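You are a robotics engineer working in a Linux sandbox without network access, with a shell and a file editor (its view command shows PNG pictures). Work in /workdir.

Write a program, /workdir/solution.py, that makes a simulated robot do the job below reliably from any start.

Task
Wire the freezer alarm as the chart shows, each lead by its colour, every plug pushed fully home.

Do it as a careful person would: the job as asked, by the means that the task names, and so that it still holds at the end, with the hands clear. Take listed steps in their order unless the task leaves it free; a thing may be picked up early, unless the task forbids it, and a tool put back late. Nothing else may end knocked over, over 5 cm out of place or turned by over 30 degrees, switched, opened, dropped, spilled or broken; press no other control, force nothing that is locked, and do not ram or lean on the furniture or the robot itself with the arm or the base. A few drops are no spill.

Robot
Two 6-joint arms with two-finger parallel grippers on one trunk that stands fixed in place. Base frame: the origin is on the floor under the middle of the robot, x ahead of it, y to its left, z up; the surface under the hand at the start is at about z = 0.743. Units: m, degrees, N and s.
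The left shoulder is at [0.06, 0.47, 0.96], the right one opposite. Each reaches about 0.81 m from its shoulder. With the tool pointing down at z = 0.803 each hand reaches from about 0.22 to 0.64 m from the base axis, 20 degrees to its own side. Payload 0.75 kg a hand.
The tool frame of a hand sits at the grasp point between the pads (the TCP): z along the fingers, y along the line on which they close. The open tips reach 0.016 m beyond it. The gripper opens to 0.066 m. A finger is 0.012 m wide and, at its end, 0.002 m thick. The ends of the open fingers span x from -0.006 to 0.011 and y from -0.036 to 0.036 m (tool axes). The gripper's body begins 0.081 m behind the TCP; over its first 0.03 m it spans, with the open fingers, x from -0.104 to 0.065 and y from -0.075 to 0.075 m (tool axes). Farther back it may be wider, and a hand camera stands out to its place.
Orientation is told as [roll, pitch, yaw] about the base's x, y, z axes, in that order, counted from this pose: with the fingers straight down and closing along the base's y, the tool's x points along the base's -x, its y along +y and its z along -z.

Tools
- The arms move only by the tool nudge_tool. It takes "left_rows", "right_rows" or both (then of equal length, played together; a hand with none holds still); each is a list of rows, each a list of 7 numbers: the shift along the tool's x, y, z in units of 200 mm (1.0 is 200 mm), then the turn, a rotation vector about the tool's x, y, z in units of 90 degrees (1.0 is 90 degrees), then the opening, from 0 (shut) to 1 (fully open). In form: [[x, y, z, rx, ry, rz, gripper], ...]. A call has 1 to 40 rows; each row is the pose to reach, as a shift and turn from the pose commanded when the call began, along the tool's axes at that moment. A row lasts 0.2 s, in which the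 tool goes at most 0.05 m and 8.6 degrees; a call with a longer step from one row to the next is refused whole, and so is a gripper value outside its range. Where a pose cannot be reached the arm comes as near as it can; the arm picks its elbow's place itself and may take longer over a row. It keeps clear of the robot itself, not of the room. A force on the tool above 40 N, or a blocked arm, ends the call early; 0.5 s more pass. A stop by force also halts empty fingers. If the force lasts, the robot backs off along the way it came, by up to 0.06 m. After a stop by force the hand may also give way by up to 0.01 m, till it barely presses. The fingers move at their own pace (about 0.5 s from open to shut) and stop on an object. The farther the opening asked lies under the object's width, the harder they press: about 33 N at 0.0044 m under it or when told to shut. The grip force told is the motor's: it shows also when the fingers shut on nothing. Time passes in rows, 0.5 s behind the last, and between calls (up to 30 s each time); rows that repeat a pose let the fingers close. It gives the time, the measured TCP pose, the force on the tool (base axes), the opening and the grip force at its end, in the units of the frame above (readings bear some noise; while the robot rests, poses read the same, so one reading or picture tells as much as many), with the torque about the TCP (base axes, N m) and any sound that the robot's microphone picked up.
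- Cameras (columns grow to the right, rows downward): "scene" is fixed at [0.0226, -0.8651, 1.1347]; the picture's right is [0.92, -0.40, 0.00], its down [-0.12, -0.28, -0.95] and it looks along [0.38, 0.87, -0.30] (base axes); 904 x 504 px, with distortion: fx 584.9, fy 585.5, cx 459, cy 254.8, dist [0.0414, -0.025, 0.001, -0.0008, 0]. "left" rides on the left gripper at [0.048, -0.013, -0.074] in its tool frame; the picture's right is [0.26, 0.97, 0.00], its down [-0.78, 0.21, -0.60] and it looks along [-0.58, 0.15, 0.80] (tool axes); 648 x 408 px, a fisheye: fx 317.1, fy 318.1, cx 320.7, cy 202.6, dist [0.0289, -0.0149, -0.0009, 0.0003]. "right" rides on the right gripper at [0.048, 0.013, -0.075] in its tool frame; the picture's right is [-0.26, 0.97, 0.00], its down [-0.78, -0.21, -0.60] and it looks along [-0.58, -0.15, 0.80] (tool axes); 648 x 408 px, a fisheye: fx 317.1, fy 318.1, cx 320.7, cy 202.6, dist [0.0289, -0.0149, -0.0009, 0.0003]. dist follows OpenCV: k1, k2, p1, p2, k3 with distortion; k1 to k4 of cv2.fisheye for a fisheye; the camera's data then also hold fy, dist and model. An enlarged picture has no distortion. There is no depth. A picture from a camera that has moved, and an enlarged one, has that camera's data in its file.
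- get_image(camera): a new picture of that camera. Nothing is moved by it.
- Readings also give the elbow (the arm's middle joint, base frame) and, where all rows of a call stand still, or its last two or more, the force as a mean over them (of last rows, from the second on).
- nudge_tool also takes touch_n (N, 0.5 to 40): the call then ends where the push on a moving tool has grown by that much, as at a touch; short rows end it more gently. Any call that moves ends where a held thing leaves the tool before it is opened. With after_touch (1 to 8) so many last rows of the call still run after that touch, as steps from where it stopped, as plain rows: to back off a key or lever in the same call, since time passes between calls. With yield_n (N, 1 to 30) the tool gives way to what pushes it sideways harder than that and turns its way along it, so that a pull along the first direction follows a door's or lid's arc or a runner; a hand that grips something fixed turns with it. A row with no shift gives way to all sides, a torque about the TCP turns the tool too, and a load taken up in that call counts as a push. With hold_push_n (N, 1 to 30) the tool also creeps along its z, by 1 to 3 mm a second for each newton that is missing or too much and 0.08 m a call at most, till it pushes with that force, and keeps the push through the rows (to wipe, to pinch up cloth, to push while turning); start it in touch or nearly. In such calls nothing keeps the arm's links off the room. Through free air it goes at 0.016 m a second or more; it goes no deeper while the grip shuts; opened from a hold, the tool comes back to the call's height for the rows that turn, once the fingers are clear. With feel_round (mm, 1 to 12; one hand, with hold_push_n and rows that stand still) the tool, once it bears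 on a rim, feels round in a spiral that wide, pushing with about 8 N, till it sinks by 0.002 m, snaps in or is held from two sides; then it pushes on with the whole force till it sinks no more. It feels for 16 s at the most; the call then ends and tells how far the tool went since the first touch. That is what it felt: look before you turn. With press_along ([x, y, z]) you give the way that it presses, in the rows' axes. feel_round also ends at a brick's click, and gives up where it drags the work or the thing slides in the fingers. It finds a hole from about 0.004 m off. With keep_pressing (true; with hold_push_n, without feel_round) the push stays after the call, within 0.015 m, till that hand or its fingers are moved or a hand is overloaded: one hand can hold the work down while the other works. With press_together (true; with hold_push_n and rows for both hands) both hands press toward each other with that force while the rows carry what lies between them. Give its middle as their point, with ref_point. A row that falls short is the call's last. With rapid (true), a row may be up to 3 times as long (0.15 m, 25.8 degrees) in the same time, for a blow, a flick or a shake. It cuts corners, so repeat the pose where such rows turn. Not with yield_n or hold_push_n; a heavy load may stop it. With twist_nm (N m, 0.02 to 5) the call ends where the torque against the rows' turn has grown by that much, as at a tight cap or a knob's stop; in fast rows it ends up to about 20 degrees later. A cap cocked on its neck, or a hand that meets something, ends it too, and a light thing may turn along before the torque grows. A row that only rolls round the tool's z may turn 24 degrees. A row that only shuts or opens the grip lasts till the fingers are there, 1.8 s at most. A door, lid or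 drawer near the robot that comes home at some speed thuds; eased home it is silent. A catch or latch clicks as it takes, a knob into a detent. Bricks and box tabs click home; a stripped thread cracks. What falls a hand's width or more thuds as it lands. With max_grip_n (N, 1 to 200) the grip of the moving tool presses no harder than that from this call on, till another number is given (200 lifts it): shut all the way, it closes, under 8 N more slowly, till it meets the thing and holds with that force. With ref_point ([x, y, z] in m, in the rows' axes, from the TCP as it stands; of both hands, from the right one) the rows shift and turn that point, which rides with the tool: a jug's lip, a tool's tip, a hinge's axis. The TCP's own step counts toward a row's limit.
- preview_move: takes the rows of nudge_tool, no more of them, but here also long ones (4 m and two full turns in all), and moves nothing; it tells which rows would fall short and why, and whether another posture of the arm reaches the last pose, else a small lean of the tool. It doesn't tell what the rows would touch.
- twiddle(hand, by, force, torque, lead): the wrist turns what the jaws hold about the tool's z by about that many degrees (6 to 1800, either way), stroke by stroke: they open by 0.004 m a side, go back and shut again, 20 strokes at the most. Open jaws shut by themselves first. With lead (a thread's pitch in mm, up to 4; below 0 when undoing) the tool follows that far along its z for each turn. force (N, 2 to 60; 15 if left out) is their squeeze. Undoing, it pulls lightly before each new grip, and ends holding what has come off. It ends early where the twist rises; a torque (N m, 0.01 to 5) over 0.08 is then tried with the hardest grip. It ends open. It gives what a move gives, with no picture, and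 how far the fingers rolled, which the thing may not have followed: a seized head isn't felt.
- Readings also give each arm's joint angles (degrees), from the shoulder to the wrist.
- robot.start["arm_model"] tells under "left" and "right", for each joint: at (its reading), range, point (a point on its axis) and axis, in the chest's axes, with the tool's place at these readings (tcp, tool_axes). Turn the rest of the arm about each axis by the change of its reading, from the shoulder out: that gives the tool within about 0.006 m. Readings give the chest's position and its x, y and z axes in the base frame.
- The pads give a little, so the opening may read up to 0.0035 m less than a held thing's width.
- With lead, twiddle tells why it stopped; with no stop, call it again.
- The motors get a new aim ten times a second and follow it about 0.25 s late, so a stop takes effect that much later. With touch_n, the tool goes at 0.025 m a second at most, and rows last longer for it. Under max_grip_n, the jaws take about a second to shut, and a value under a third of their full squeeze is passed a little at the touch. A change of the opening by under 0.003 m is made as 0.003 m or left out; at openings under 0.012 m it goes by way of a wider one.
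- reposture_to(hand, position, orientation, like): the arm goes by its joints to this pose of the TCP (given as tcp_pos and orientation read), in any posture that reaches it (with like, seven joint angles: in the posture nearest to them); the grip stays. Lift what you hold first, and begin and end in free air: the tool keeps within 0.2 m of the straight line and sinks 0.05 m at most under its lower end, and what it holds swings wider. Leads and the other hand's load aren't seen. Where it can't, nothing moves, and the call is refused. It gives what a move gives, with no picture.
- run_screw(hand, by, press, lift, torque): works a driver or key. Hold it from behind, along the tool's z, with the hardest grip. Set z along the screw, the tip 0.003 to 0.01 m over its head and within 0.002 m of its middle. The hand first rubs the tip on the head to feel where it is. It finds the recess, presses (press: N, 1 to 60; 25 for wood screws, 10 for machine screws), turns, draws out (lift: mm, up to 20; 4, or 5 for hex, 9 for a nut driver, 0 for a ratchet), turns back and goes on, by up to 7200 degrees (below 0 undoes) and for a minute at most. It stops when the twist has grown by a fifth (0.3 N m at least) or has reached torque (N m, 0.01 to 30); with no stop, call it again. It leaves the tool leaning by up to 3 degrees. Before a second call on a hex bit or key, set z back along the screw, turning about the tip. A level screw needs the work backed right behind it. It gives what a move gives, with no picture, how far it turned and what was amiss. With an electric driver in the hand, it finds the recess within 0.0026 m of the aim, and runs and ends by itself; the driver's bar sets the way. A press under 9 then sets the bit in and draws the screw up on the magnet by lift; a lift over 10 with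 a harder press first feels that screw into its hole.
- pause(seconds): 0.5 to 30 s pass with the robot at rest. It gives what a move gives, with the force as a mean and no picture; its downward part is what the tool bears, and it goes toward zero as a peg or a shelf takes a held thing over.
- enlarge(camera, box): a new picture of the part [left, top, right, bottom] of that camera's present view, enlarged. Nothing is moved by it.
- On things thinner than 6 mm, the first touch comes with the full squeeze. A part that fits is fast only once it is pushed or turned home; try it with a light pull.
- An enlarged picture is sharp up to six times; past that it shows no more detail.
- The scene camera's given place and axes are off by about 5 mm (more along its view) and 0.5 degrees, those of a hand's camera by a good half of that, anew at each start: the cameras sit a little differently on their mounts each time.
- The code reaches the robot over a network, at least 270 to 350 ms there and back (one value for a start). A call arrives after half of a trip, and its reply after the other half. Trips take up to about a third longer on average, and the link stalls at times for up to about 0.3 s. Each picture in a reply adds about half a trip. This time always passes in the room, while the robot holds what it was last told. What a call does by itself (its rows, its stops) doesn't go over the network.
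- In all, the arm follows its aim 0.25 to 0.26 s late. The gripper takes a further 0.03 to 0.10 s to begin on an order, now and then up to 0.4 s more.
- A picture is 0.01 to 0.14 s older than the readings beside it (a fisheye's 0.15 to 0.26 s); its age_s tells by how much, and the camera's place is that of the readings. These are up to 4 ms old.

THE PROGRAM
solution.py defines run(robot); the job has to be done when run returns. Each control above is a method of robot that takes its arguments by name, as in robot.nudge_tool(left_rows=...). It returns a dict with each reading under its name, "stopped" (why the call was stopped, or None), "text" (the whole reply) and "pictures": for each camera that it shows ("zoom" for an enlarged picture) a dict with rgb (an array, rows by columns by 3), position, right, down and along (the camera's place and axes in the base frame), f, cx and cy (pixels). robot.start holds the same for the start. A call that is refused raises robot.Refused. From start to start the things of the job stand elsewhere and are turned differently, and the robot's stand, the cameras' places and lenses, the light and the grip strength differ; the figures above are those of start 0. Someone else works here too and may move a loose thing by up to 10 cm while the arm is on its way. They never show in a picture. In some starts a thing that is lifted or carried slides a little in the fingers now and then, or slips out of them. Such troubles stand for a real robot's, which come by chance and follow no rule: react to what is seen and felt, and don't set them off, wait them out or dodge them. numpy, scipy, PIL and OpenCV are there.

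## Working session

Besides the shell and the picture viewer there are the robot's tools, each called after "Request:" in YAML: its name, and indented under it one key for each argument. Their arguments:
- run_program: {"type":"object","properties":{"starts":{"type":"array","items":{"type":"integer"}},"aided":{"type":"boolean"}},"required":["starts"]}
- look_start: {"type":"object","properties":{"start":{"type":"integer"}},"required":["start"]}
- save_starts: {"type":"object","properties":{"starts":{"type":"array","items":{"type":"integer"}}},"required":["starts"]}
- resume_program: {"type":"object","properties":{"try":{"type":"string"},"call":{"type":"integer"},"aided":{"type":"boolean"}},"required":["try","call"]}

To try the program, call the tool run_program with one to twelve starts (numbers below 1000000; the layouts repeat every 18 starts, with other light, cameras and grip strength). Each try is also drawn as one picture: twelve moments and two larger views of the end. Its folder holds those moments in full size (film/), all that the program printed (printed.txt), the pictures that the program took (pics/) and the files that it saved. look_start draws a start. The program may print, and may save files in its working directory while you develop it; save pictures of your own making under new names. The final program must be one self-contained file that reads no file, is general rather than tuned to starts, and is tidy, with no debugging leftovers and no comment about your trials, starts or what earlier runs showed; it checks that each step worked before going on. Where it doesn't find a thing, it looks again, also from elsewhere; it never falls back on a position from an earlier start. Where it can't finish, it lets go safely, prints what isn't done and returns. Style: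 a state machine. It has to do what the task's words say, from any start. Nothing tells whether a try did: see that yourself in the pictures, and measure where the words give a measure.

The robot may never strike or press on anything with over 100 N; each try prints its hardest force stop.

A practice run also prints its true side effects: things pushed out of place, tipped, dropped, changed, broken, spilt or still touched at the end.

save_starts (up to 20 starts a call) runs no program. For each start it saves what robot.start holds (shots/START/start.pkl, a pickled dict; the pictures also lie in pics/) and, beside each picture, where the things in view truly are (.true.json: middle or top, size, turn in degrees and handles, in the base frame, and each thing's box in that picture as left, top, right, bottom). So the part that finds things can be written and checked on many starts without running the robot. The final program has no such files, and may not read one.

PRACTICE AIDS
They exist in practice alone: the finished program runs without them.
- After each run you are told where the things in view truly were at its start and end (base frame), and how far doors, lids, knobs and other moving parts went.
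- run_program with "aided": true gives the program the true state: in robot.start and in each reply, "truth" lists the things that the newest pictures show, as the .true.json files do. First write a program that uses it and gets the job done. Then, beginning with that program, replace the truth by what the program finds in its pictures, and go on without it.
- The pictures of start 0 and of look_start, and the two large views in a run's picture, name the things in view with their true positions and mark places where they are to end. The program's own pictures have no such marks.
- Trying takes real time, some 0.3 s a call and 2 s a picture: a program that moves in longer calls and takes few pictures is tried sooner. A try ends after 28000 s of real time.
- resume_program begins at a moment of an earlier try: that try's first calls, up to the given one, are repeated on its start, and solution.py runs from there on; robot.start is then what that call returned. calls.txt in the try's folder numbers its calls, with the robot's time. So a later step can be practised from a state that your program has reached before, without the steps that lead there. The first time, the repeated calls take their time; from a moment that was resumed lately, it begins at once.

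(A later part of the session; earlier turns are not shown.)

View /workdir/runs/002_start0/film.png

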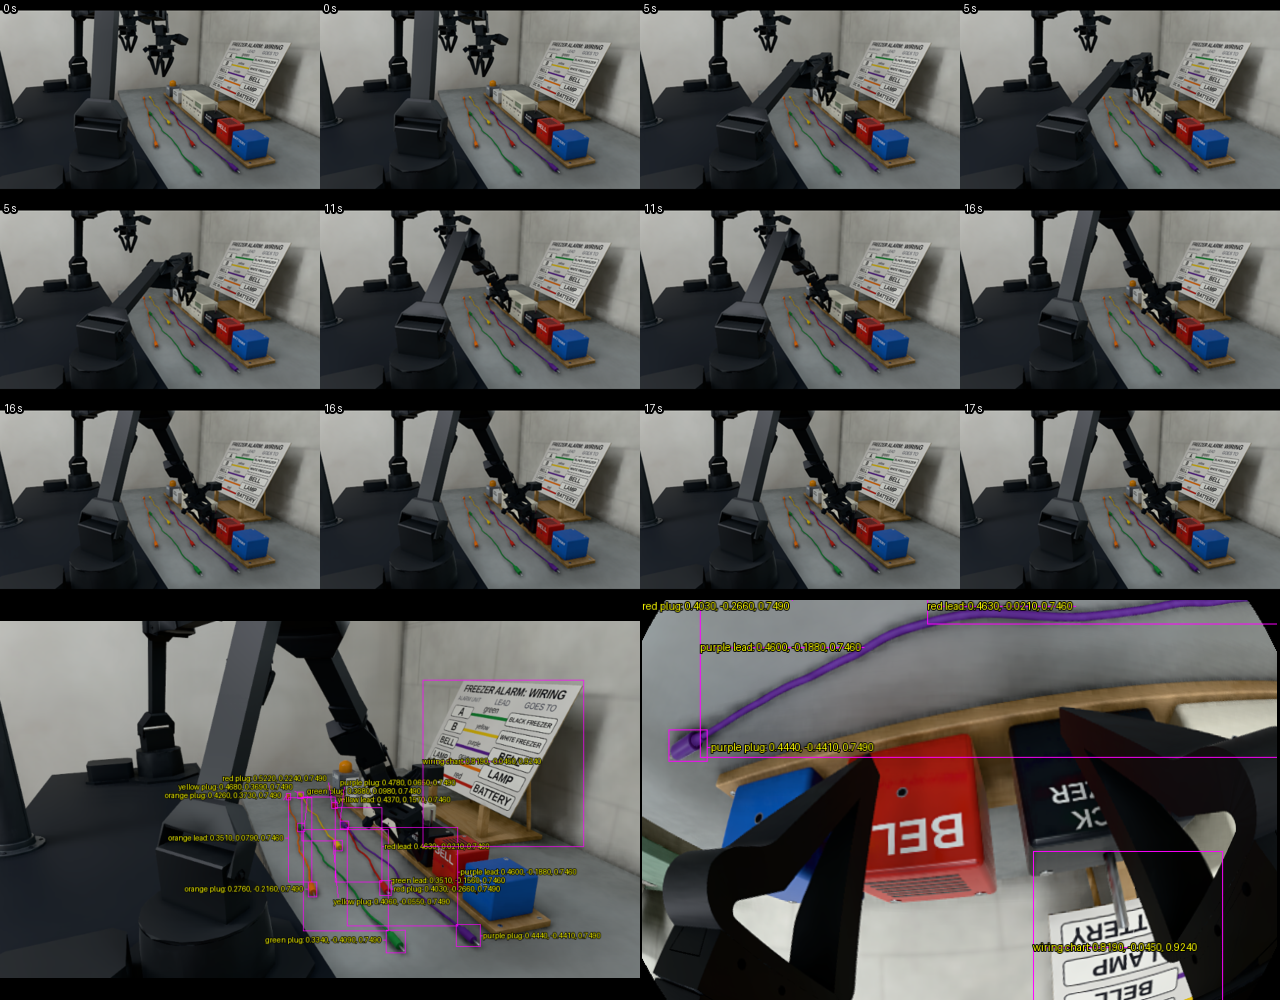

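```bash
cd /workdir; cat > mont.py <<'EOF'
import sys,cv2,numpy as np
def mont(ims,cols,w=None):
    ims=[cv2.imread(i) if isinstance(i,str) else i for i in ims]
    if w: ims=[cv2.resize(i,(w,int(round(i.shape[0]*w/i.shape[1]))),interpolation=cv2.INTER_AREA if w<i.shape[1] else cv2.INTER_CUBIC) for i in ims]
    W=max(i.shape[1] for i in ims); rows=[]
    for k in range(0,len(ims),cols):
        H=max(i.shape[0] for i in ims[k:k+cols])
        r=np.zeros((H,W*cols,3),np.uint8)
        for j,i in enumerate(ims[k:k+cols]): r[:i.shape[0],j*W:j*W+i.shape[1]]=i
        rows.append(r)
    return np.vstack(rows)
if __name__=='__main__':
    cv2.imwrite(sys.argv[1],mont(sys.argv[4:],int(sys.argv[2]),int(sys.argv[3]) or None))
EOF
P=runs/002_start0/pics; python3 mont.py tmp/a.png 3 0 $P/002_right.png $P/009_right.png $P/013_right.png $P/003_zoom.png $P/007_zoom.png $P/010_zoom.png; python3 mont.py tmp/b.png 2 800 $P/01[6-9]_zoom.png
```

```text
(no output)
```

View /workdir/tmp/a.png

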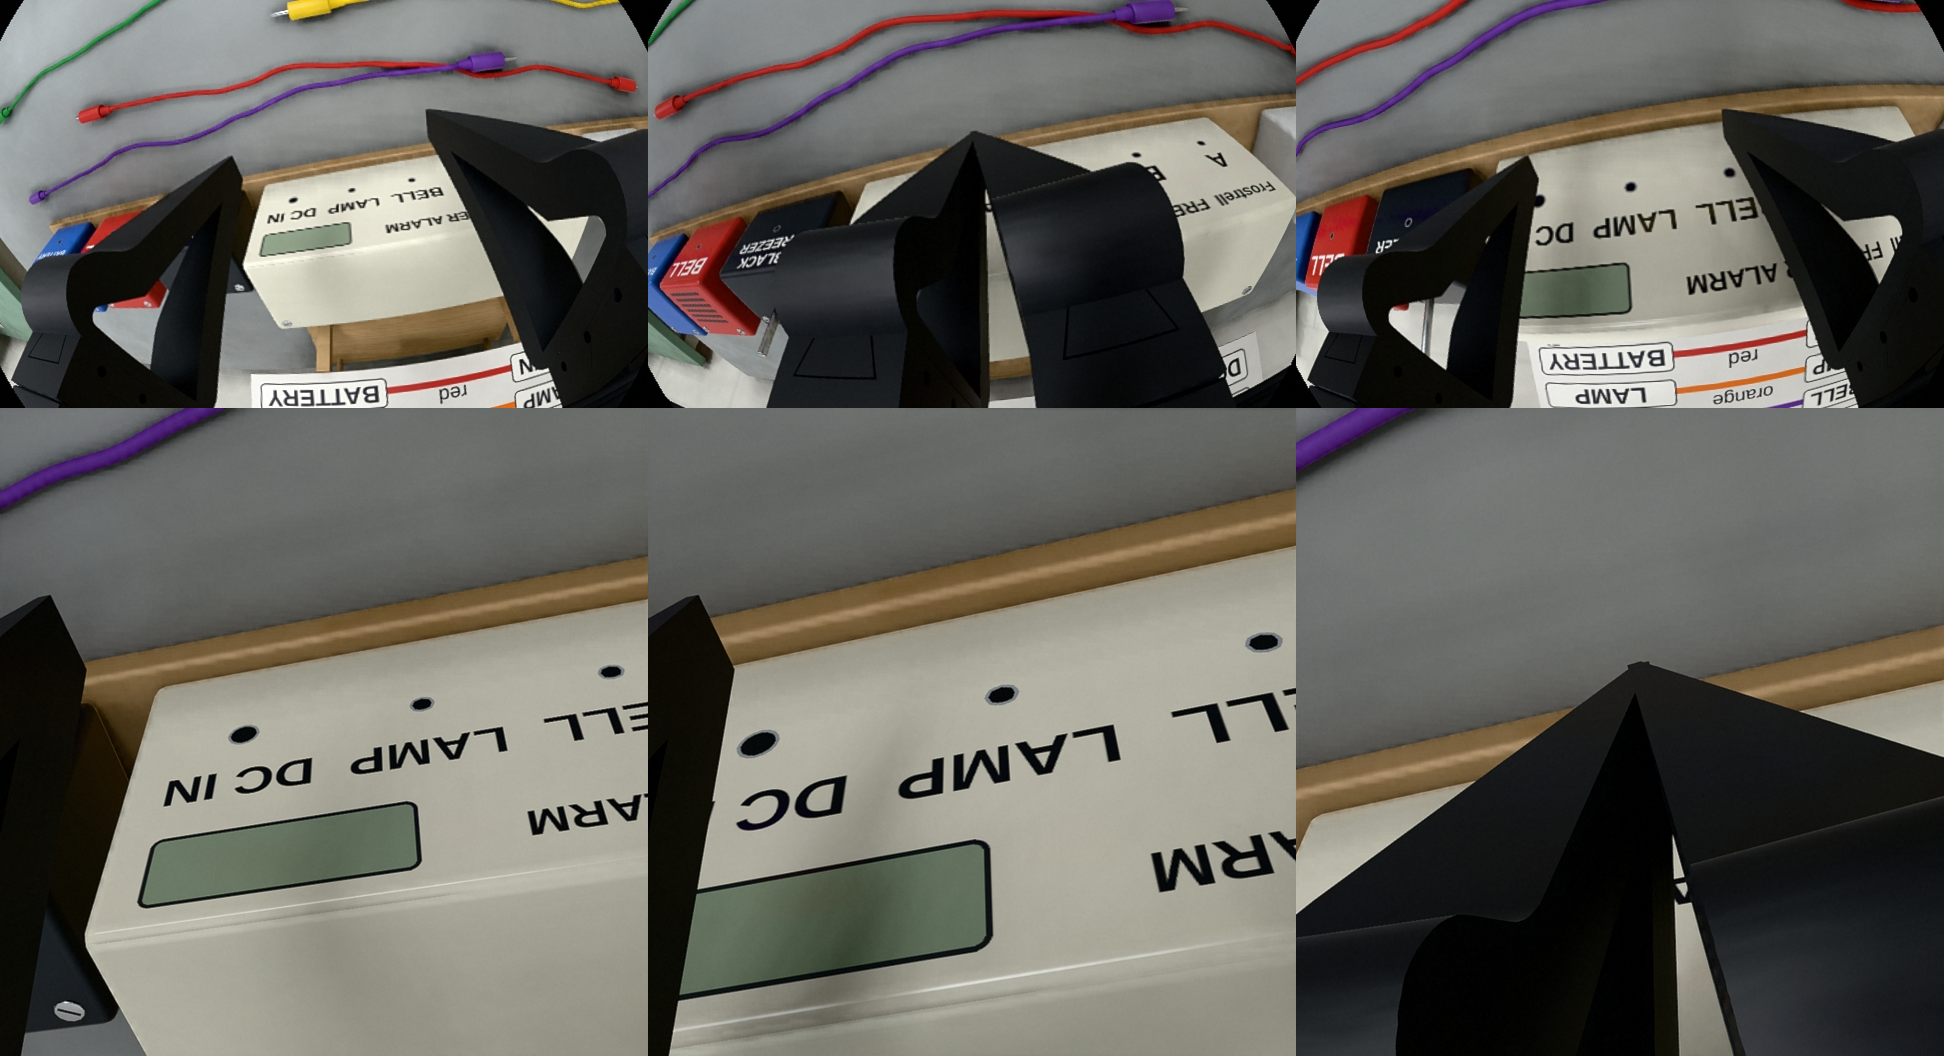

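View /workdir/tmp/b.png

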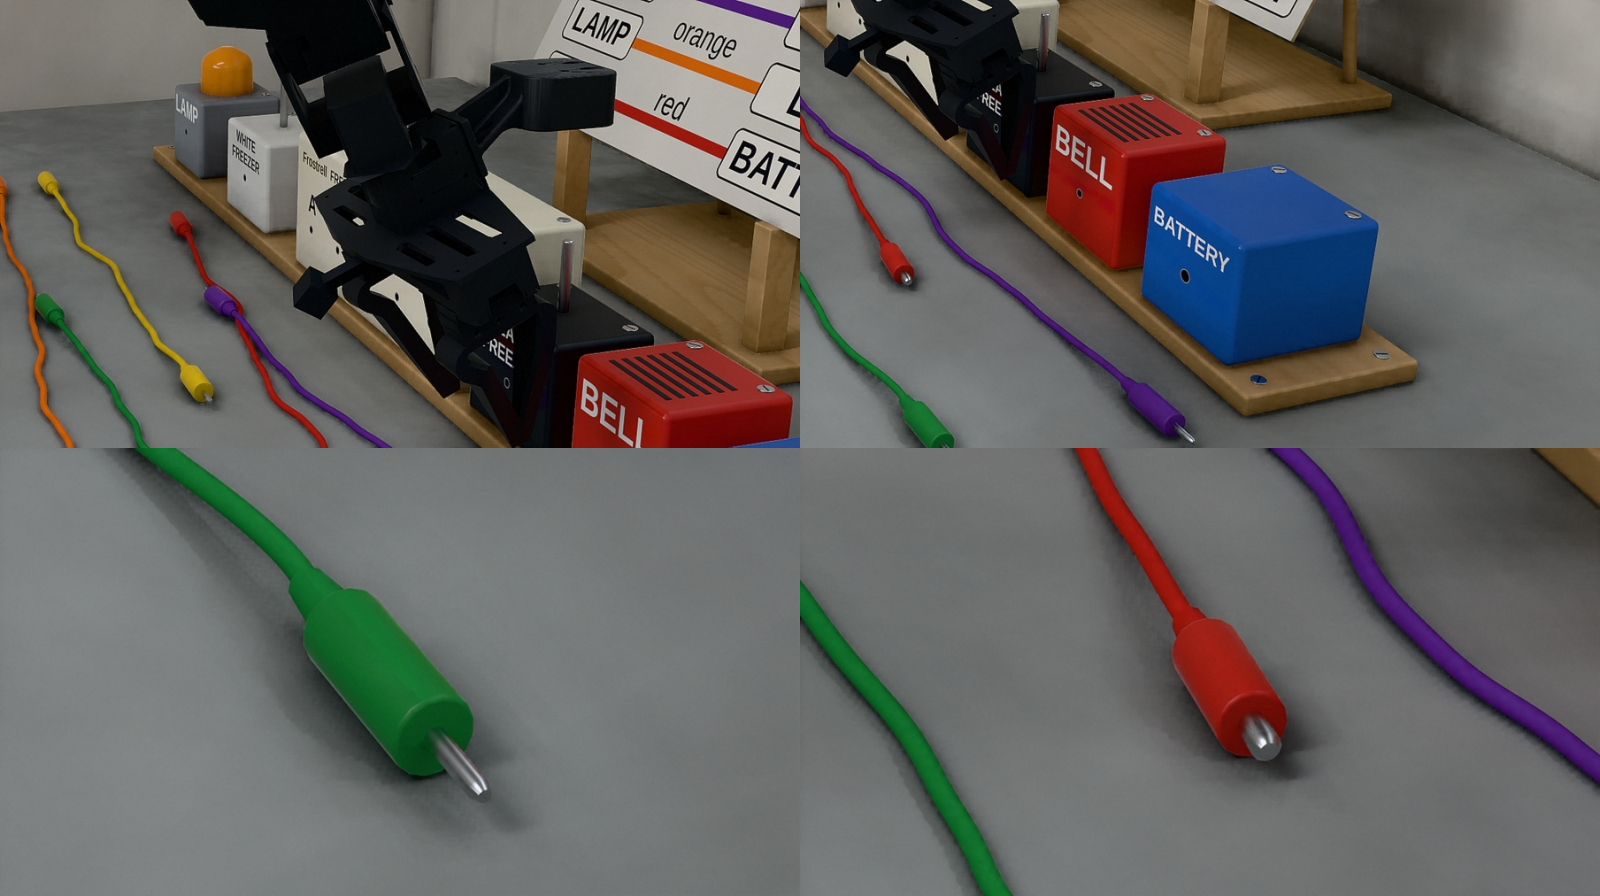

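```bash
mkdir -p /workdir/dev; cd /workdir/dev; cat > kin.py <<'EOF'
import numpy as np, cv2, pickle, time
from scipy.spatial.transform import Rotation as Rot
TOOL_DOWN=np.diag([-1.,1,-1])
def rot(o): return Rot.from_euler('xyz',o,degrees=True).as_matrix()@TOOL_DOWN
def rpy(R): return Rot.from_matrix(R@TOOL_DOWN).as_euler('xyz',degrees=True)
def rx(a): c,s=np.cos(a),np.sin(a); return np.array([[1,0,0],[0,c,-s],[0,s,c]])
def ry(a): c,s=np.cos(a),np.sin(a); return np.array([[c,0,s],[0,1,0],[-s,0,c]])
def rz(a): c,s=np.cos(a),np.sin(a); return np.array([[c,-s,0],[s,c,0],[0,0,1]])
def pose(R,p):
    T=np.eye(4); T[:3,:3]=R; T[:3,3]=p; return T
def inv(T): return pose(T[:3,:3].T,-T[:3,:3].T@T[:3,3])
def rv(R): return Rot.from_matrix(R).as_rotvec()
def expr(w): return Rot.from_rotvec(w).as_matrix()
SIDE={'left':1,'right':-1}
UPPER=np.array([0.05955,0,0.3]); FORE=0.3; HAND=0.1997
FLANGE=np.array([[0,0,1.],[0,1,0],[-1,0,0]])
def shoulder(h): return np.array([0.06,0.47*SIDE[h],0.96])
def chain(h,q):
    S=shoulder(h); R1=rz(q[0]); R2=R1@ry(q[1]); E=S+R2@UPPER
    R3=R2@ry(q[2]-np.pi/2); W=E+R3[:,0]*FORE; R4=R3@rx(q[3]); R5=R4@ry(q[4]); R6=R5@rx(q[5])
    T=pose(R6@FLANGE,W+R6[:,0]*HAND)
    return T,np.array([S,S,E,W,W,W]),np.array([[0,0,1],R1[:,1],R1[:,1],R3[:,0],R4[:,1],R5[:,0]])
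def fk(h,q): return chain(h,q)[0]
def jac(h,q,p=None):
    T,P,A=chain(h,q); p=T[:3,3] if p is None else p
    return np.vstack([np.cross(A,p-P).T,A.T])
def qread(h,r):
    a=np.radians(np.array(r[h+'_joint angles'])[[0,1,3,4,5,6]]); s=-SIDE[h]
    return a*np.array([s,1,1,s,1,s])
LIM=np.radians([[-175,175],[-104,70],[2,178],[-175,175],[-105,126],[-175,175]])
def ik(h,T):
    R=T[:3,:3]@FLANGE.T; W=T[:3,3]-R[:,0]*HAND-shoulder(h)
    q0=np.arctan2(W[1],W[0]); r=np.hypot(W[0],W[1]); d=np.hypot(r,W[2]); L=np.linalg.norm(UPPER); off=np.arctan2(UPPER[0],UPPER[2])
    c=(d*d-L*L-FORE*FORE)/(2*L*FORE)
    if abs(c)>=1: return None
    bend=np.arccos(c); q1=np.arctan2(r,W[2])-np.arctan2(FORE*np.sin(bend),L+FORE*c)-off; q2=bend+off
    M=(rz(q0)@ry(q1+q2-np.pi/2)).T@R
    q4=np.arccos(np.clip(M[0,0],-1,1)); q3=np.arctan2(M[1,0],-M[2,0]); q5=np.arctan2(M[0,1],M[0,2])
    return np.array([q0,q1,q2,q3,q4,q5])
def tread(h,r): return pose(rot(r[h+'_orientation']),r[h+'_tcp_pos'])
def campose(p): 
    R=np.array([p['right'],p['down'],p['along']]).T; u,_,v=np.linalg.svd(R)
    return pose(u@v,p['position'])
EOF
python3 -c "
from kin import *
np.set_printoptions(precision=4,suppress=True,linewidth=160)
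for i in range(6):
    d=pickle.load(open(f'../shots/{i}/start.pkl','rb'))
    for h in SIDE:
        m=d['arm_model'][h]; q=qread(h,{h+'_joint angles':m['at']}); T=fk(h,q)
        C=inv(T)@campose(d['pictures'][h])
        print(h,(T[:3,3]-[0,0,0.96]-m['tcp'])*1000,np.degrees(rv(T[:3,:3].T@rot(d[h+'_orientation']))),np.degrees(ik(h,T)-q).max().round(5),C[:3,3]*1000,np.degrees(rv(C[:3,:3])))
L=pickle.load(open('../runs/002_start0/log.pkl','rb'))
for e in L:
    if e[0]=='move':
        r=e[-1];h=e[1];q=qread(h,r);T=fk(h,q);qc=ik(h,pose(rot(e[3]),e[2]));print((T[:3,3]-r[h+'_tcp_pos'])*1000,np.degrees(ik(h,tread(h,r))-q),None if qc is None else np.degrees(qc-q), jac(h,q).T@np.r_[r[h+'_contact_force'],r[h+'_torque']])
"
```

```text
left [-0.0227 -0.0116  0.0185] [-0.0013 -0.0167 -0.0611] 0.0 [ 47.0568 -13.1618 -74.6312] [-31.1266 -24.0337  72.3683]
right [ 0.0003 -0.0337 -0.0187] [-0.0368 -0.0192  0.0511] 0.0 [ 48.316   12.4892 -74.25  ] [-25.6721 -33.4592 100.8182]
left [-0.0219  0.0164  0.0865] [ 0.0012 -0.0816 -0.0262] 0.0 [ 47.6663 -13.4254 -75.7283] [-31.1415 -23.9298  72.4864]
right [-0.0336  0.0034  0.0467] [ 0.013  -0.0659  0.0191] 0.0 [ 48.1759  12.3445 -74.3592] [-25.6111 -33.3393 100.9243]
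left [-0.0818  0.0192  0.0079] [ 0.0096 -0.0836 -0.0332] 0.0 [ 47.8052 -13.2949 -75.5292] [-31.1506 -24.0434  72.4296]
right [-0.0383  0.041   0.0121] [ 0.0205 -0.0411  0.0223] 0.0 [ 48.0074  12.6788 -74.3538] [-25.6711 -33.4652 100.8661]
left [-0.0936  0.0031  0.0412] [ 0.0501 -0.0263 -0.0602] 0.0 [ 47.5739 -13.1569 -75.7968] [-31.2917 -24.1064  72.2433]
right [-0.0136 -0.0119  0.0011] [ 0.0228 -0.0305  0.0259] 0.0 [ 47.9006  12.602  -74.4124] [-25.8532 -33.471  100.7026]
left [-0.0864 -0.0357  0.0067] [-0.0177 -0.0811 -0.0484] 0.0 [ 47.7807 -13.1841 -75.7924] [-31.2374 -23.929   72.2955]
right [-0.1216 -0.0573  0.0362] [ 0.0147 -0.0512  0.0549] 0.0 [ 47.8654  12.7481 -74.4056] [-25.7444 -33.3104 100.736 ]
left [-0.1118 -0.0683  0.0077] [-0.004  -0.0024 -0.0063] 0.0 [ 47.7342 -13.4816 -75.7638] [-31.2051 -23.9592  72.4602]
right [-0.0696 -0.0139  0.0515] [ 0.0281 -0.0711  0.0276] 0.0 [ 47.9202  12.5991 -74.4507] [-25.707  -33.3604 100.9121]
[-0.2333  0.2747  0.2547] [-0.0294 -0.0844  0.2099 -0.0182 -0.168   0.0719] [-0.0789 -0.1622  0.7597 -0.1    -0.6975  0.3211] [-0.0078  0.1152  0.5847  0.0834  0.6896 -0.0099]
[-0.2036  0.4161  0.4539] [-0.0213 -0.1332  0.3538 -0.0618 -0.1802  0.0677] None [ 0.0823 -2.8696  0.1374  0.0367  2.7957  0.0001]
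[-0.0456  0.3394  0.7634] [-0.0004  0.3241 -0.5091 -0.0777  0.2861  0.0921] None [ 0.1959 -3.6417 -1.3937  0.0806  0.7901  0.0012]
[ 0.2109 -0.1211  0.4066] [ 0.0348 -0.0156  0.1303 -0.0821 -0.1448  0.0886] [-0.6411  1.1737 -1.858  -0.1258 -0.8582 -0.3306] [ 1.3186  0.3794 -2.7808  0.0831 -2.6467  0.0246]
[ 0.2762 -0.0435  0.4245] [ 0.0312  0.0258  0.071  -0.1118 -0.0786  0.1599] [-0.6271  1.8776 -1.2846 -1.3277 -1.1481  0.2862] [ 0.3215  0.5816 -2.1067 -0.1109 -1.1771  0.0762]
```

```bash
cd /workdir/dev; cat > rig.py <<'EOF'
class Rig:
    def __init__(s,robot):
        s.robot=robot; s.last=robot.start; s.log=[('start',robot.start)]
        s.cmd={h:tread(h,robot.start) for h in SIDE}; s.g={h:1.0 for h in SIDE}
    def rows(s,h,T,g,step=0.03,turn=7):
        D=inv(s.cmd[h])@T; d=D[:3,3]; w=np.degrees(rv(D[:3,:3]))
        n=int(max(1,np.ceil(np.linalg.norm(d)/step),np.ceil(np.linalg.norm(w)/turn)))
        return [[float(x) for x in list(d*k/n/0.2)+list(w*k/n/90)+[g]] for k in range(1,n+1)]
    def move(s,h,T,g=None,hold=1,step=0.03,turn=7,quiet=False,**kw):
        if g is not None: s.g[h]=g
        rows=s.rows(h,T,s.g[h],step,turn); rows+=[rows[-1]]*hold
        r=s.robot.nudge_tool(**{h+'_rows':rows},**kw)
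        s.cmd[h]=T; s.last=r
        extra=[l for l in r['text'].split('\n') if not any(l.startswith(x) for x in ('left_','right_','chest','time_s')) and 'joints allow' not in l]
        if not quiet or extra: print(len(s.log),'cmd',h,T[:3,3].round(4),rpy(T[:3,:3]).round(1),'->',r[h+'_tcp_pos'],r[h+'_orientation'],r[h+'_contact_force'],r[h+'_gripper_width'],r['stopped'],r['time_s'],extra)
        s.log.append(('move',h,T,r)); return r
    def go(s,h,p,o,g=None,**kw): return s.move(h,pose(rot(o),p),g,**kw)
    def pic(s,c):
        r=s.robot.get_image(camera=c); s.log.append(('pic',c,None,r)); return r
    def zoom(s,c,b):
        r=s.robot.enlarge(camera=c,box=[int(x) for x in b]); s.log.append(('zoom',c,b,r)); return r
    def save(s): pickle.dump(s.log,open('log.pkl','wb'))
EOF
cat > e2.py <<'EOF'
def run(robot):
    g=Rig(robot)
    yaw=np.radians(-8); B=pose(rz(yaw),[0.575,-0.012,0.785])
    def at(v,u,w,tilt,dy=0,roll=0): return B@pose(rot([roll,-tilt,dy]),[v,u,w])
    for b in ([450,180,600,300],[500,210,650,330],[560,260,720,390],[620,300,800,450]): g.zoom('scene',b)
    g.go('left',[0.33,0.40,1.0],[0,-10,0])
    h='right'
    for v,u,w,t,dy in [(-.2,-.1,.15,20,0),(-.2,-.27,.15,20,0),(-.08,-.35,.04,25,0),(-.06,-.38,.09,10,20),(-.08,-.25,.04,25,0),(-.08,-.16,.04,25,0),(-.05,-.2,.12,5,0),(-.08,-.06,.04,30,0),(-.16,-.02,.06,30,0),(-.12,-.10,.1,20,30)]:
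        g.move(h,at(v,u,w,t,dy)); g.pic(h); g.zoom(h,[200,90,500,390])
    g.go('right',[0.33,-0.40,1.0],[0,-10,0])
    h='left'
    for v,u,w,t,dy in [(-.2,.27,.15,20,0),(-.08,.35,.04,25,0),(-.06,.38,.09,10,-20),(-.08,.2,.04,25,0),(-.05,.27,.13,5,0),(-.08,.06,.04,30,0),(-.16,.02,.06,30,0),(-.12,.10,.1,20,-30),(-.2,.1,.15,20,0)]:
        g.move(h,at(v,u,w,t,dy)); g.pic(h); g.zoom(h,[140,90,440,390])
    g.go('left',[0.33,0.40,1.0],[0,-10,0])
    h='right'; rng=np.random.default_rng(0)
    T0=at(-.09,-.03,.035,30); g.move(h,T0); q0=ik(h,T0); dq=np.zeros(6)
    for k in range(60):
        dq=0.75*dq+np.radians(rng.normal(size=6)*[.5,1,1,1,1,1])
        g.move(h,fk(h,q0+dq),quiet=True); g.zoom(h,[200,90,500,390])
    g.save()
EOF
cat kin.py rig.py e2.py > ../solution.py
```

```text
(no output)
```

Request:
run_program:
  starts: [0]
  aided: true

```text
start 0: the program ran to its end; ended at 179 s after 185 calls; force stops 0; side effects: none; picture: runs/003_start0/film.png
truly, at the start (base frame, m): green lead middle [0.351, -0.156, 0.746]; green plug middle [0.368, 0.098, 0.749], turned -4.0 degrees; green plug middle [0.334, -0.409, 0.749], turned 176.0 degrees; yellow lead middle [0.437, 0.157, 0.746]; yellow plug middle [0.468, 0.369, 0.749], turned -8.0 degrees; yellow plug middle [0.406, -0.055, 0.749], turned 172.0 degrees; purple lead middle [0.46, -0.188, 0.746]; purple plug middle [0.478, 0.065, 0.749], turned -4.0 degrees; purple plug middle [0.444, -0.441, 0.749], turned 176.0 degrees; orange lead middle [0.351, 0.079, 0.746]; orange plug middle [0.426, 0.373, 0.749], turned -14.0 degrees; orange plug middle [0.276, -0.216, 0.749], turned 166.0 degrees; red lead middle [0.463, -0.021, 0.746]; red plug middle [0.522, 0.224, 0.749], turned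 -14.0 degrees; red plug middle [0.403, -0.266, 0.749], turned 166.0 degrees
truly, at the end (base frame, m): green lead middle [0.351, -0.156, 0.746]; green plug middle [0.368, 0.098, 0.749], turned -4.0 degrees; green plug middle [0.334, -0.409, 0.749], turned 176.0 degrees; yellow lead middle [0.437, 0.157, 0.746]; yellow plug middle [0.468, 0.369, 0.749], turned -8.0 degrees; yellow plug middle [0.406, -0.055, 0.749], turned 172.0 degrees; purple lead middle [0.46, -0.188, 0.746]; purple plug middle [0.478, 0.065, 0.749], turned -4.0 degrees; purple plug middle [0.444, -0.441, 0.749], turned 176.0 degrees; orange lead middle [0.351, 0.079, 0.746]; orange plug middle [0.426, 0.373, 0.749], turned -14.0 degrees; orange plug middle [0.276, -0.216, 0.749], turned 166.0 degrees; red lead middle [0.463, -0.021, 0.746]; red plug middle [0.522, 0.224, 0.749], turned -14.0 degrees; red plug middle [0.403, -0.266, 0.749], turned 166.0 degrees; wiring chart middle [0.819, -0.045, 0.924], turned -98.0 degrees
-1.0, -2.7] 0.066 None 16.4 []
18 cmd right [ 0.461  -0.2484  0.825 ] [  0. -25.  -8.] -> [0.46, -0.2475, 0.8269] [0.3, -24.8, -8.1] [-3.1, -1.2, 2.4] 0.066 None 19.4 []
21 cmd right [ 0.4735 -0.1593  0.825 ] [  0. -25.  -8.] -> [0.4722, -0.1596, 0.8278] [0.3, -25.1, -7.9] [-5.4, -5.2, 0.4] 0.066 None 22.2 []
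24 cmd right [ 0.4977 -0.2031  0.905 ] [ 0. -5. -8.] -> [0.4956, -0.2028, 0.9017] [-0.2, -4.5, -8.1] [-4.9, -3.4, -2.7] 0.066 None 25.2 []
27 cmd right [ 0.4874 -0.0603  0.825 ] [  0. -30.  -8.] -> [0.4857, -0.0588, 0.8269] [-0.1, -29.7, -7.9] [-4.9, -5.7, 2.7] 0.066 None 28.4 []
30 cmd right [ 0.4138 -0.0095  0.845 ] [  0. -30.  -8.] -> [0.4102, -0.012, 0.8308] [-1.7, -29.3, -6.9] [0.7, -0.8, -4.3] 0.066 None 31.2 []
33 cmd right [ 0.4423 -0.0943  0.885 ] [  0. -20.  22.] -> [0.4427, -0.0945, 0.8748] [-0.6, -19.1, 21.8] [6.7, 8.3, -1.8] 0.066 None 34.2 []
36 cmd right [ 0.33 -0.4   1.  ] [  0. -10.   0.] -> [0.3312, -0.3986, 0.9984] [0.4, -10.1, -0.1] [5.3, 2.1, 0.7] 0.066 None 38.7 []
37 cmd left [0.4145 0.2832 0.935 ] [ -0. -20.  -8.] -> [0.4114, 0.2844, 0.9349] [-0.6, -19.7, -7.5] [-4.0, 2.0, 0.1] 0.066 None 40.9 []
40 cmd left [0.5445 0.3457 0.825 ] [  0. -25.  -8.] -> [0.5401, 0.3424, 0.8251] [-0.7, -24.6, -7.7] [-6.2, 2.1, 1.7] 0.066 None 44.3 []
43 cmd left [0.5685 0.3727 0.875 ] [  0. -10. -28.] -> [0.5658, 0.3712, 0.8743] [-0.8, -9.9, -27.9] [-8.4, 1.9, -1.1] 0.066 None 47.2 []
46 cmd left [0.5236 0.1972 0.825 ] [  0. -25.  -8.] -> [0.5218, 0.1948, 0.8258] [-0.3, -24.5, -8.1] [-4.0, 2.7, 2.2] 0.066 None 50.6 []
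49 cmd left [0.5631 0.2623 0.915 ] [ 0. -5. -8.] -> [0.5608, 0.2629, 0.9139] [-0.4, -4.9, -7.6] [-10.1, 3.4, -1.5] 0.066 None 53.4 []
52 cmd left [0.5041 0.0585 0.825 ] [  0. -30.  -8.] -> [0.5029, 0.0587, 0.8253] [-0.2, -29.5, -8.0] [-5.7, 5.6, 1.7] 0.066 None 57.1 []
55 cmd left [0.4193 0.0301 0.845 ] [  0. -30.  -8.] -> [0.4188, 0.0303, 0.834] [0.6, -29.1, -8.5] [5.1, -8.5, -3.9] 0.066 None 59.9 []
58 cmd left [0.4701 0.1037 0.885 ] [  0. -20. -38.] -> [0.4673, 0.1051, 0.8711] [-0.4, -18.6, -37.7] [0.4, -0.9, -4.7] 0.066 None 62.9 []
61 cmd left [0.3909 0.1149 0.935 ] [ -0. -20.  -8.] -> [0.3914, 0.1132, 0.9281] [0.3, -19.5, -8.1] [4.5, -5.3, -0.9] 0.066 None 66.0 []
64 cmd left [0.33 0.4  1.  ] [  0. -10.   0.] -> [0.33, 0.3981, 0.9974] [-0.5, -9.8, -0.1] [4.9, -1.4, 0.5] 0.066 None 70.0 []
65 cmd right [ 0.4817 -0.0292  0.82  ] [  0. -30.  -8.] -> [0.4809, -0.0296, 0.8208] [0.1, -29.6, -8.3] [-6.9, -10.0, 2.1] 0.066 None 74.1 []
```

```bash
cd /workdir; ls runs
```

```text
002_start0
003_start0
```

```bash
cd /workdir/dev; python3 -c "
import sys; sys.path.append('..')
from mont import *; import pickle
L=pickle.load(open('../runs/003_start0/log.pkl','rb'))
ims=[]
for i,e in enumerate(L[:66]):
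    if e[0]=='zoom' and e[1]!='scene':
        im=e[3]['pictures']['zoom']['rgb'][::-1,::-1,::-1].copy(); cv2.putText(im,str(i),(10,40),0,1.2,(0,255,255),2); ims.append(im)
cv2.imwrite('../tmp/a.png',mont(ims,5,380))
"
```

```text
(no output)
```

View /workdir/tmp/a.png

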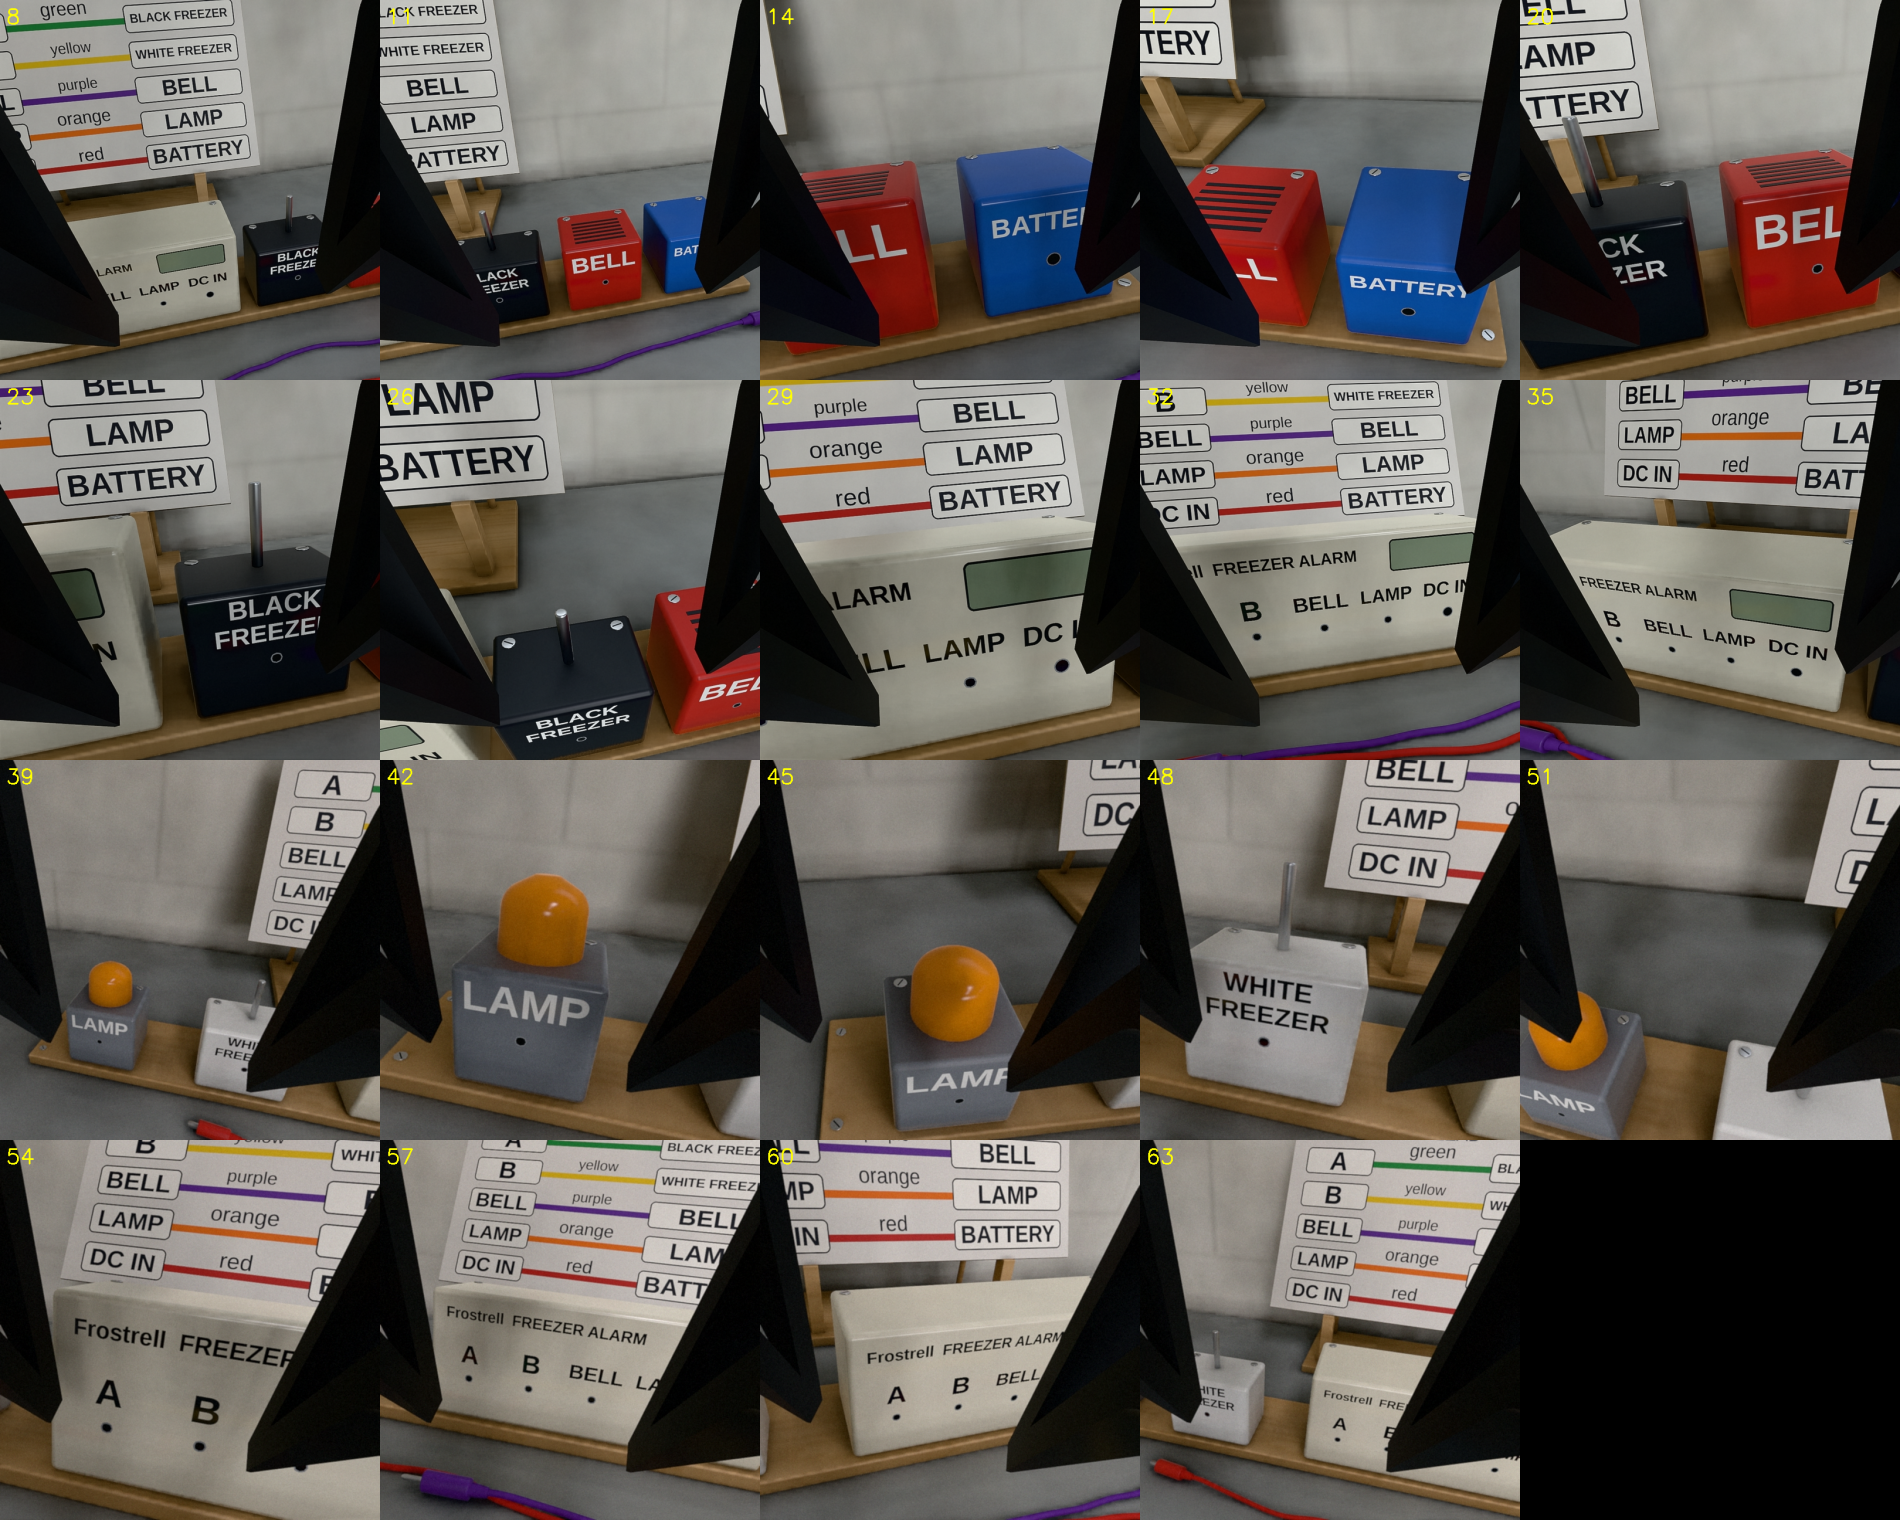

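View /workdir/tmp/a.png

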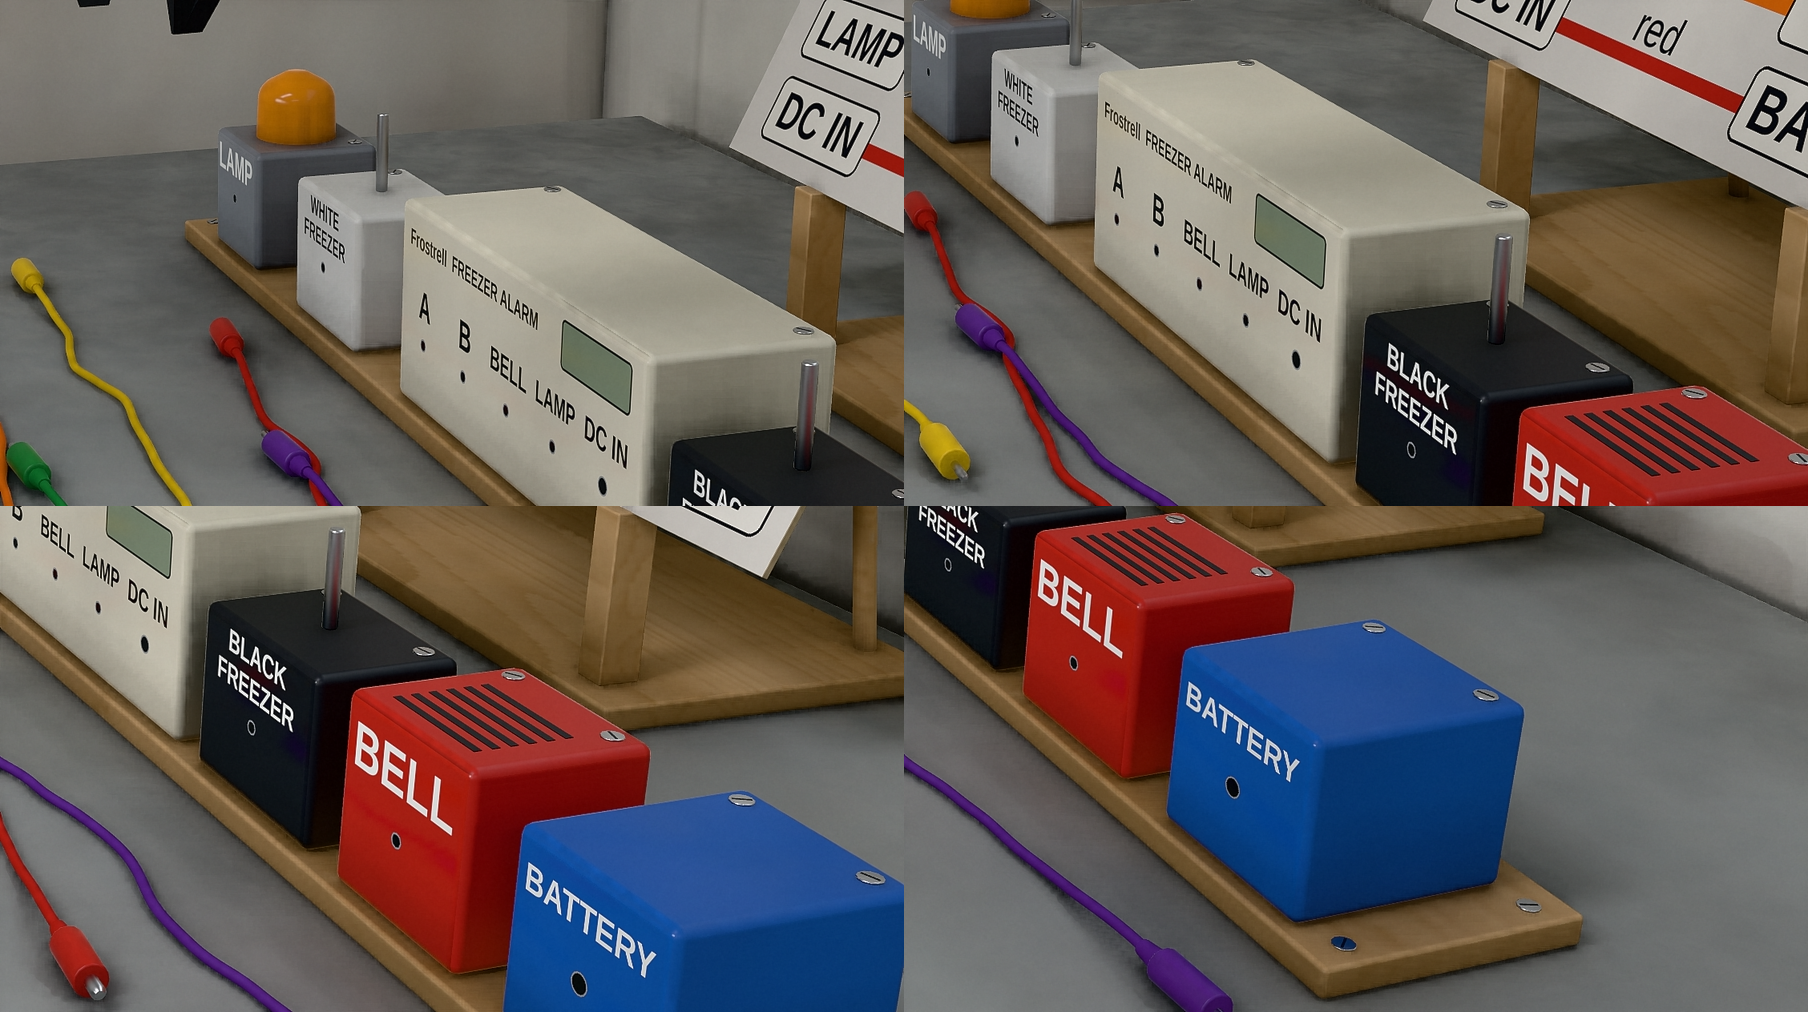

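```bash
cd /workdir/dev; cat > m1.py <<'EOF'
from cam import *
np.set_printoptions(precision=4,suppress=True,linewidth=160)
L=pickle.load(open('../runs/003_start0/log.pkl','rb'))
Z={i:L[i][3]['pictures']['zoom'] for i in (1,2,3,4)}
def ray(i,x,y):
    p=Z[i];C=campose(p); x-=904*((i-1)%2); y-=506*((i-1)//2)
    return C[:3,3],C[:3,:3]@[(x-p['cx'])/p['f'],(y-p['cy'])/p['f'],1]
def onz(i,x,y,z):
    o,d=ray(i,x,y); return o+d*(z-o[2])/d[2]
a=onz(4,1325,998,.743); b=onz(1,186,238,.743); c=onz(4,1578,943,.743)
print(a,b,c,np.linalg.norm(a-b),np.degrees(np.arctan2(*(b-a)[:2])),np.linalg.norm(a-c))
for z in (.751,.753,.755): print(z,onz(4,1327,967,z),onz(4,1297,921,z),onz(2,1338,461,z),onz(1,258,269,z))
f=onz(4,1297,921,.753); n=rz(np.radians(-8))[:,0]; u=rz(np.radians(-8))[:,1]
for nm,i,x,y in [('lamp',1,235,198),('white',1,323,267),('A',2,1116,219),('B',2,1156,250),('BELL',2,1199,284),('LAMP',2,1245,321),('DC',2,1296,359),('black',3,251,728),('bell',3,396,841),('bat',4,1232,787)]:
    o,d=ray(i,x,y); p=o+d*((f-o)@n)/(d@n); print(nm,p,p@u)
    if nm=='BELL': B=pose(rz(np.radians(-8)),p)
im=np.zeros((400,3120,3),np.uint8)
for i in (1,2,3,4):
    r=rect(Z[i],campose(Z[i]),B,-.39,.39,-.045,.055,.00025)[:400,:3120]; m=cv2.erode((r.sum(2)>0).astype(np.uint8),np.ones((9,9)))>0; m|=im.sum(2)==0; im[m]=r[m]
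cv2.imwrite('../tmp/a.png',np.vstack([im[:,:1560],im[:,1560:]])[...,::-1]); cv2.imwrite('tex0.png',im[...,::-1]); print(B)
EOF
python3 m1.py
```

```text
[ 0.484  -0.4652  0.743 ] [0.5857 0.4108 0.743 ] [ 0.5855 -0.4761  0.743 ] 0.8818193769743374 6.624160031204521 0.10215581636928585
0.751 [ 0.4877 -0.461   0.751 ] [ 0.4982 -0.4371  0.751 ] [ 0.5356 -0.1379  0.751 ] [0.5851 0.3113 0.751 ]
0.753 [ 0.4852 -0.4631  0.753 ] [ 0.4957 -0.4394  0.753 ] [ 0.5329 -0.1417  0.753 ] [0.5821 0.3052 0.753 ]
0.755 [ 0.4828 -0.4652  0.755 ] [ 0.4932 -0.4416  0.755 ] [ 0.5303 -0.1455  0.755 ] [0.5792 0.2991 0.755 ]
lamp [0.6143 0.4047 0.7656] 0.48628274690789214
white [0.5922 0.247  0.7686] 0.327045331301292
A [0.572  0.1035 0.7711] 0.182122112409464
B [0.565  0.0538 0.7722] 0.13192230426335813
BELL [0.5581 0.0046 0.773 ] 0.0822079047968419
LAMP [ 0.5513 -0.0438  0.7735] 0.03332316864327302
DC [ 0.5444 -0.0928  0.7753] -0.016136863268965906
black [ 0.5309 -0.1888  0.7765] -0.11311223919279971
bell [ 0.516  -0.2946  0.7788] -0.2198870268073084
bat [ 0.5014 -0.3984  0.7808] -0.32474328475995157
[[ 0.9903  0.1392  0.      0.5581]
 [-0.1392  0.9903  0.      0.0046]
 [ 0.      0.      1.      0.773 ]
 [ 0.      0.      0.      1.    ]]
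```

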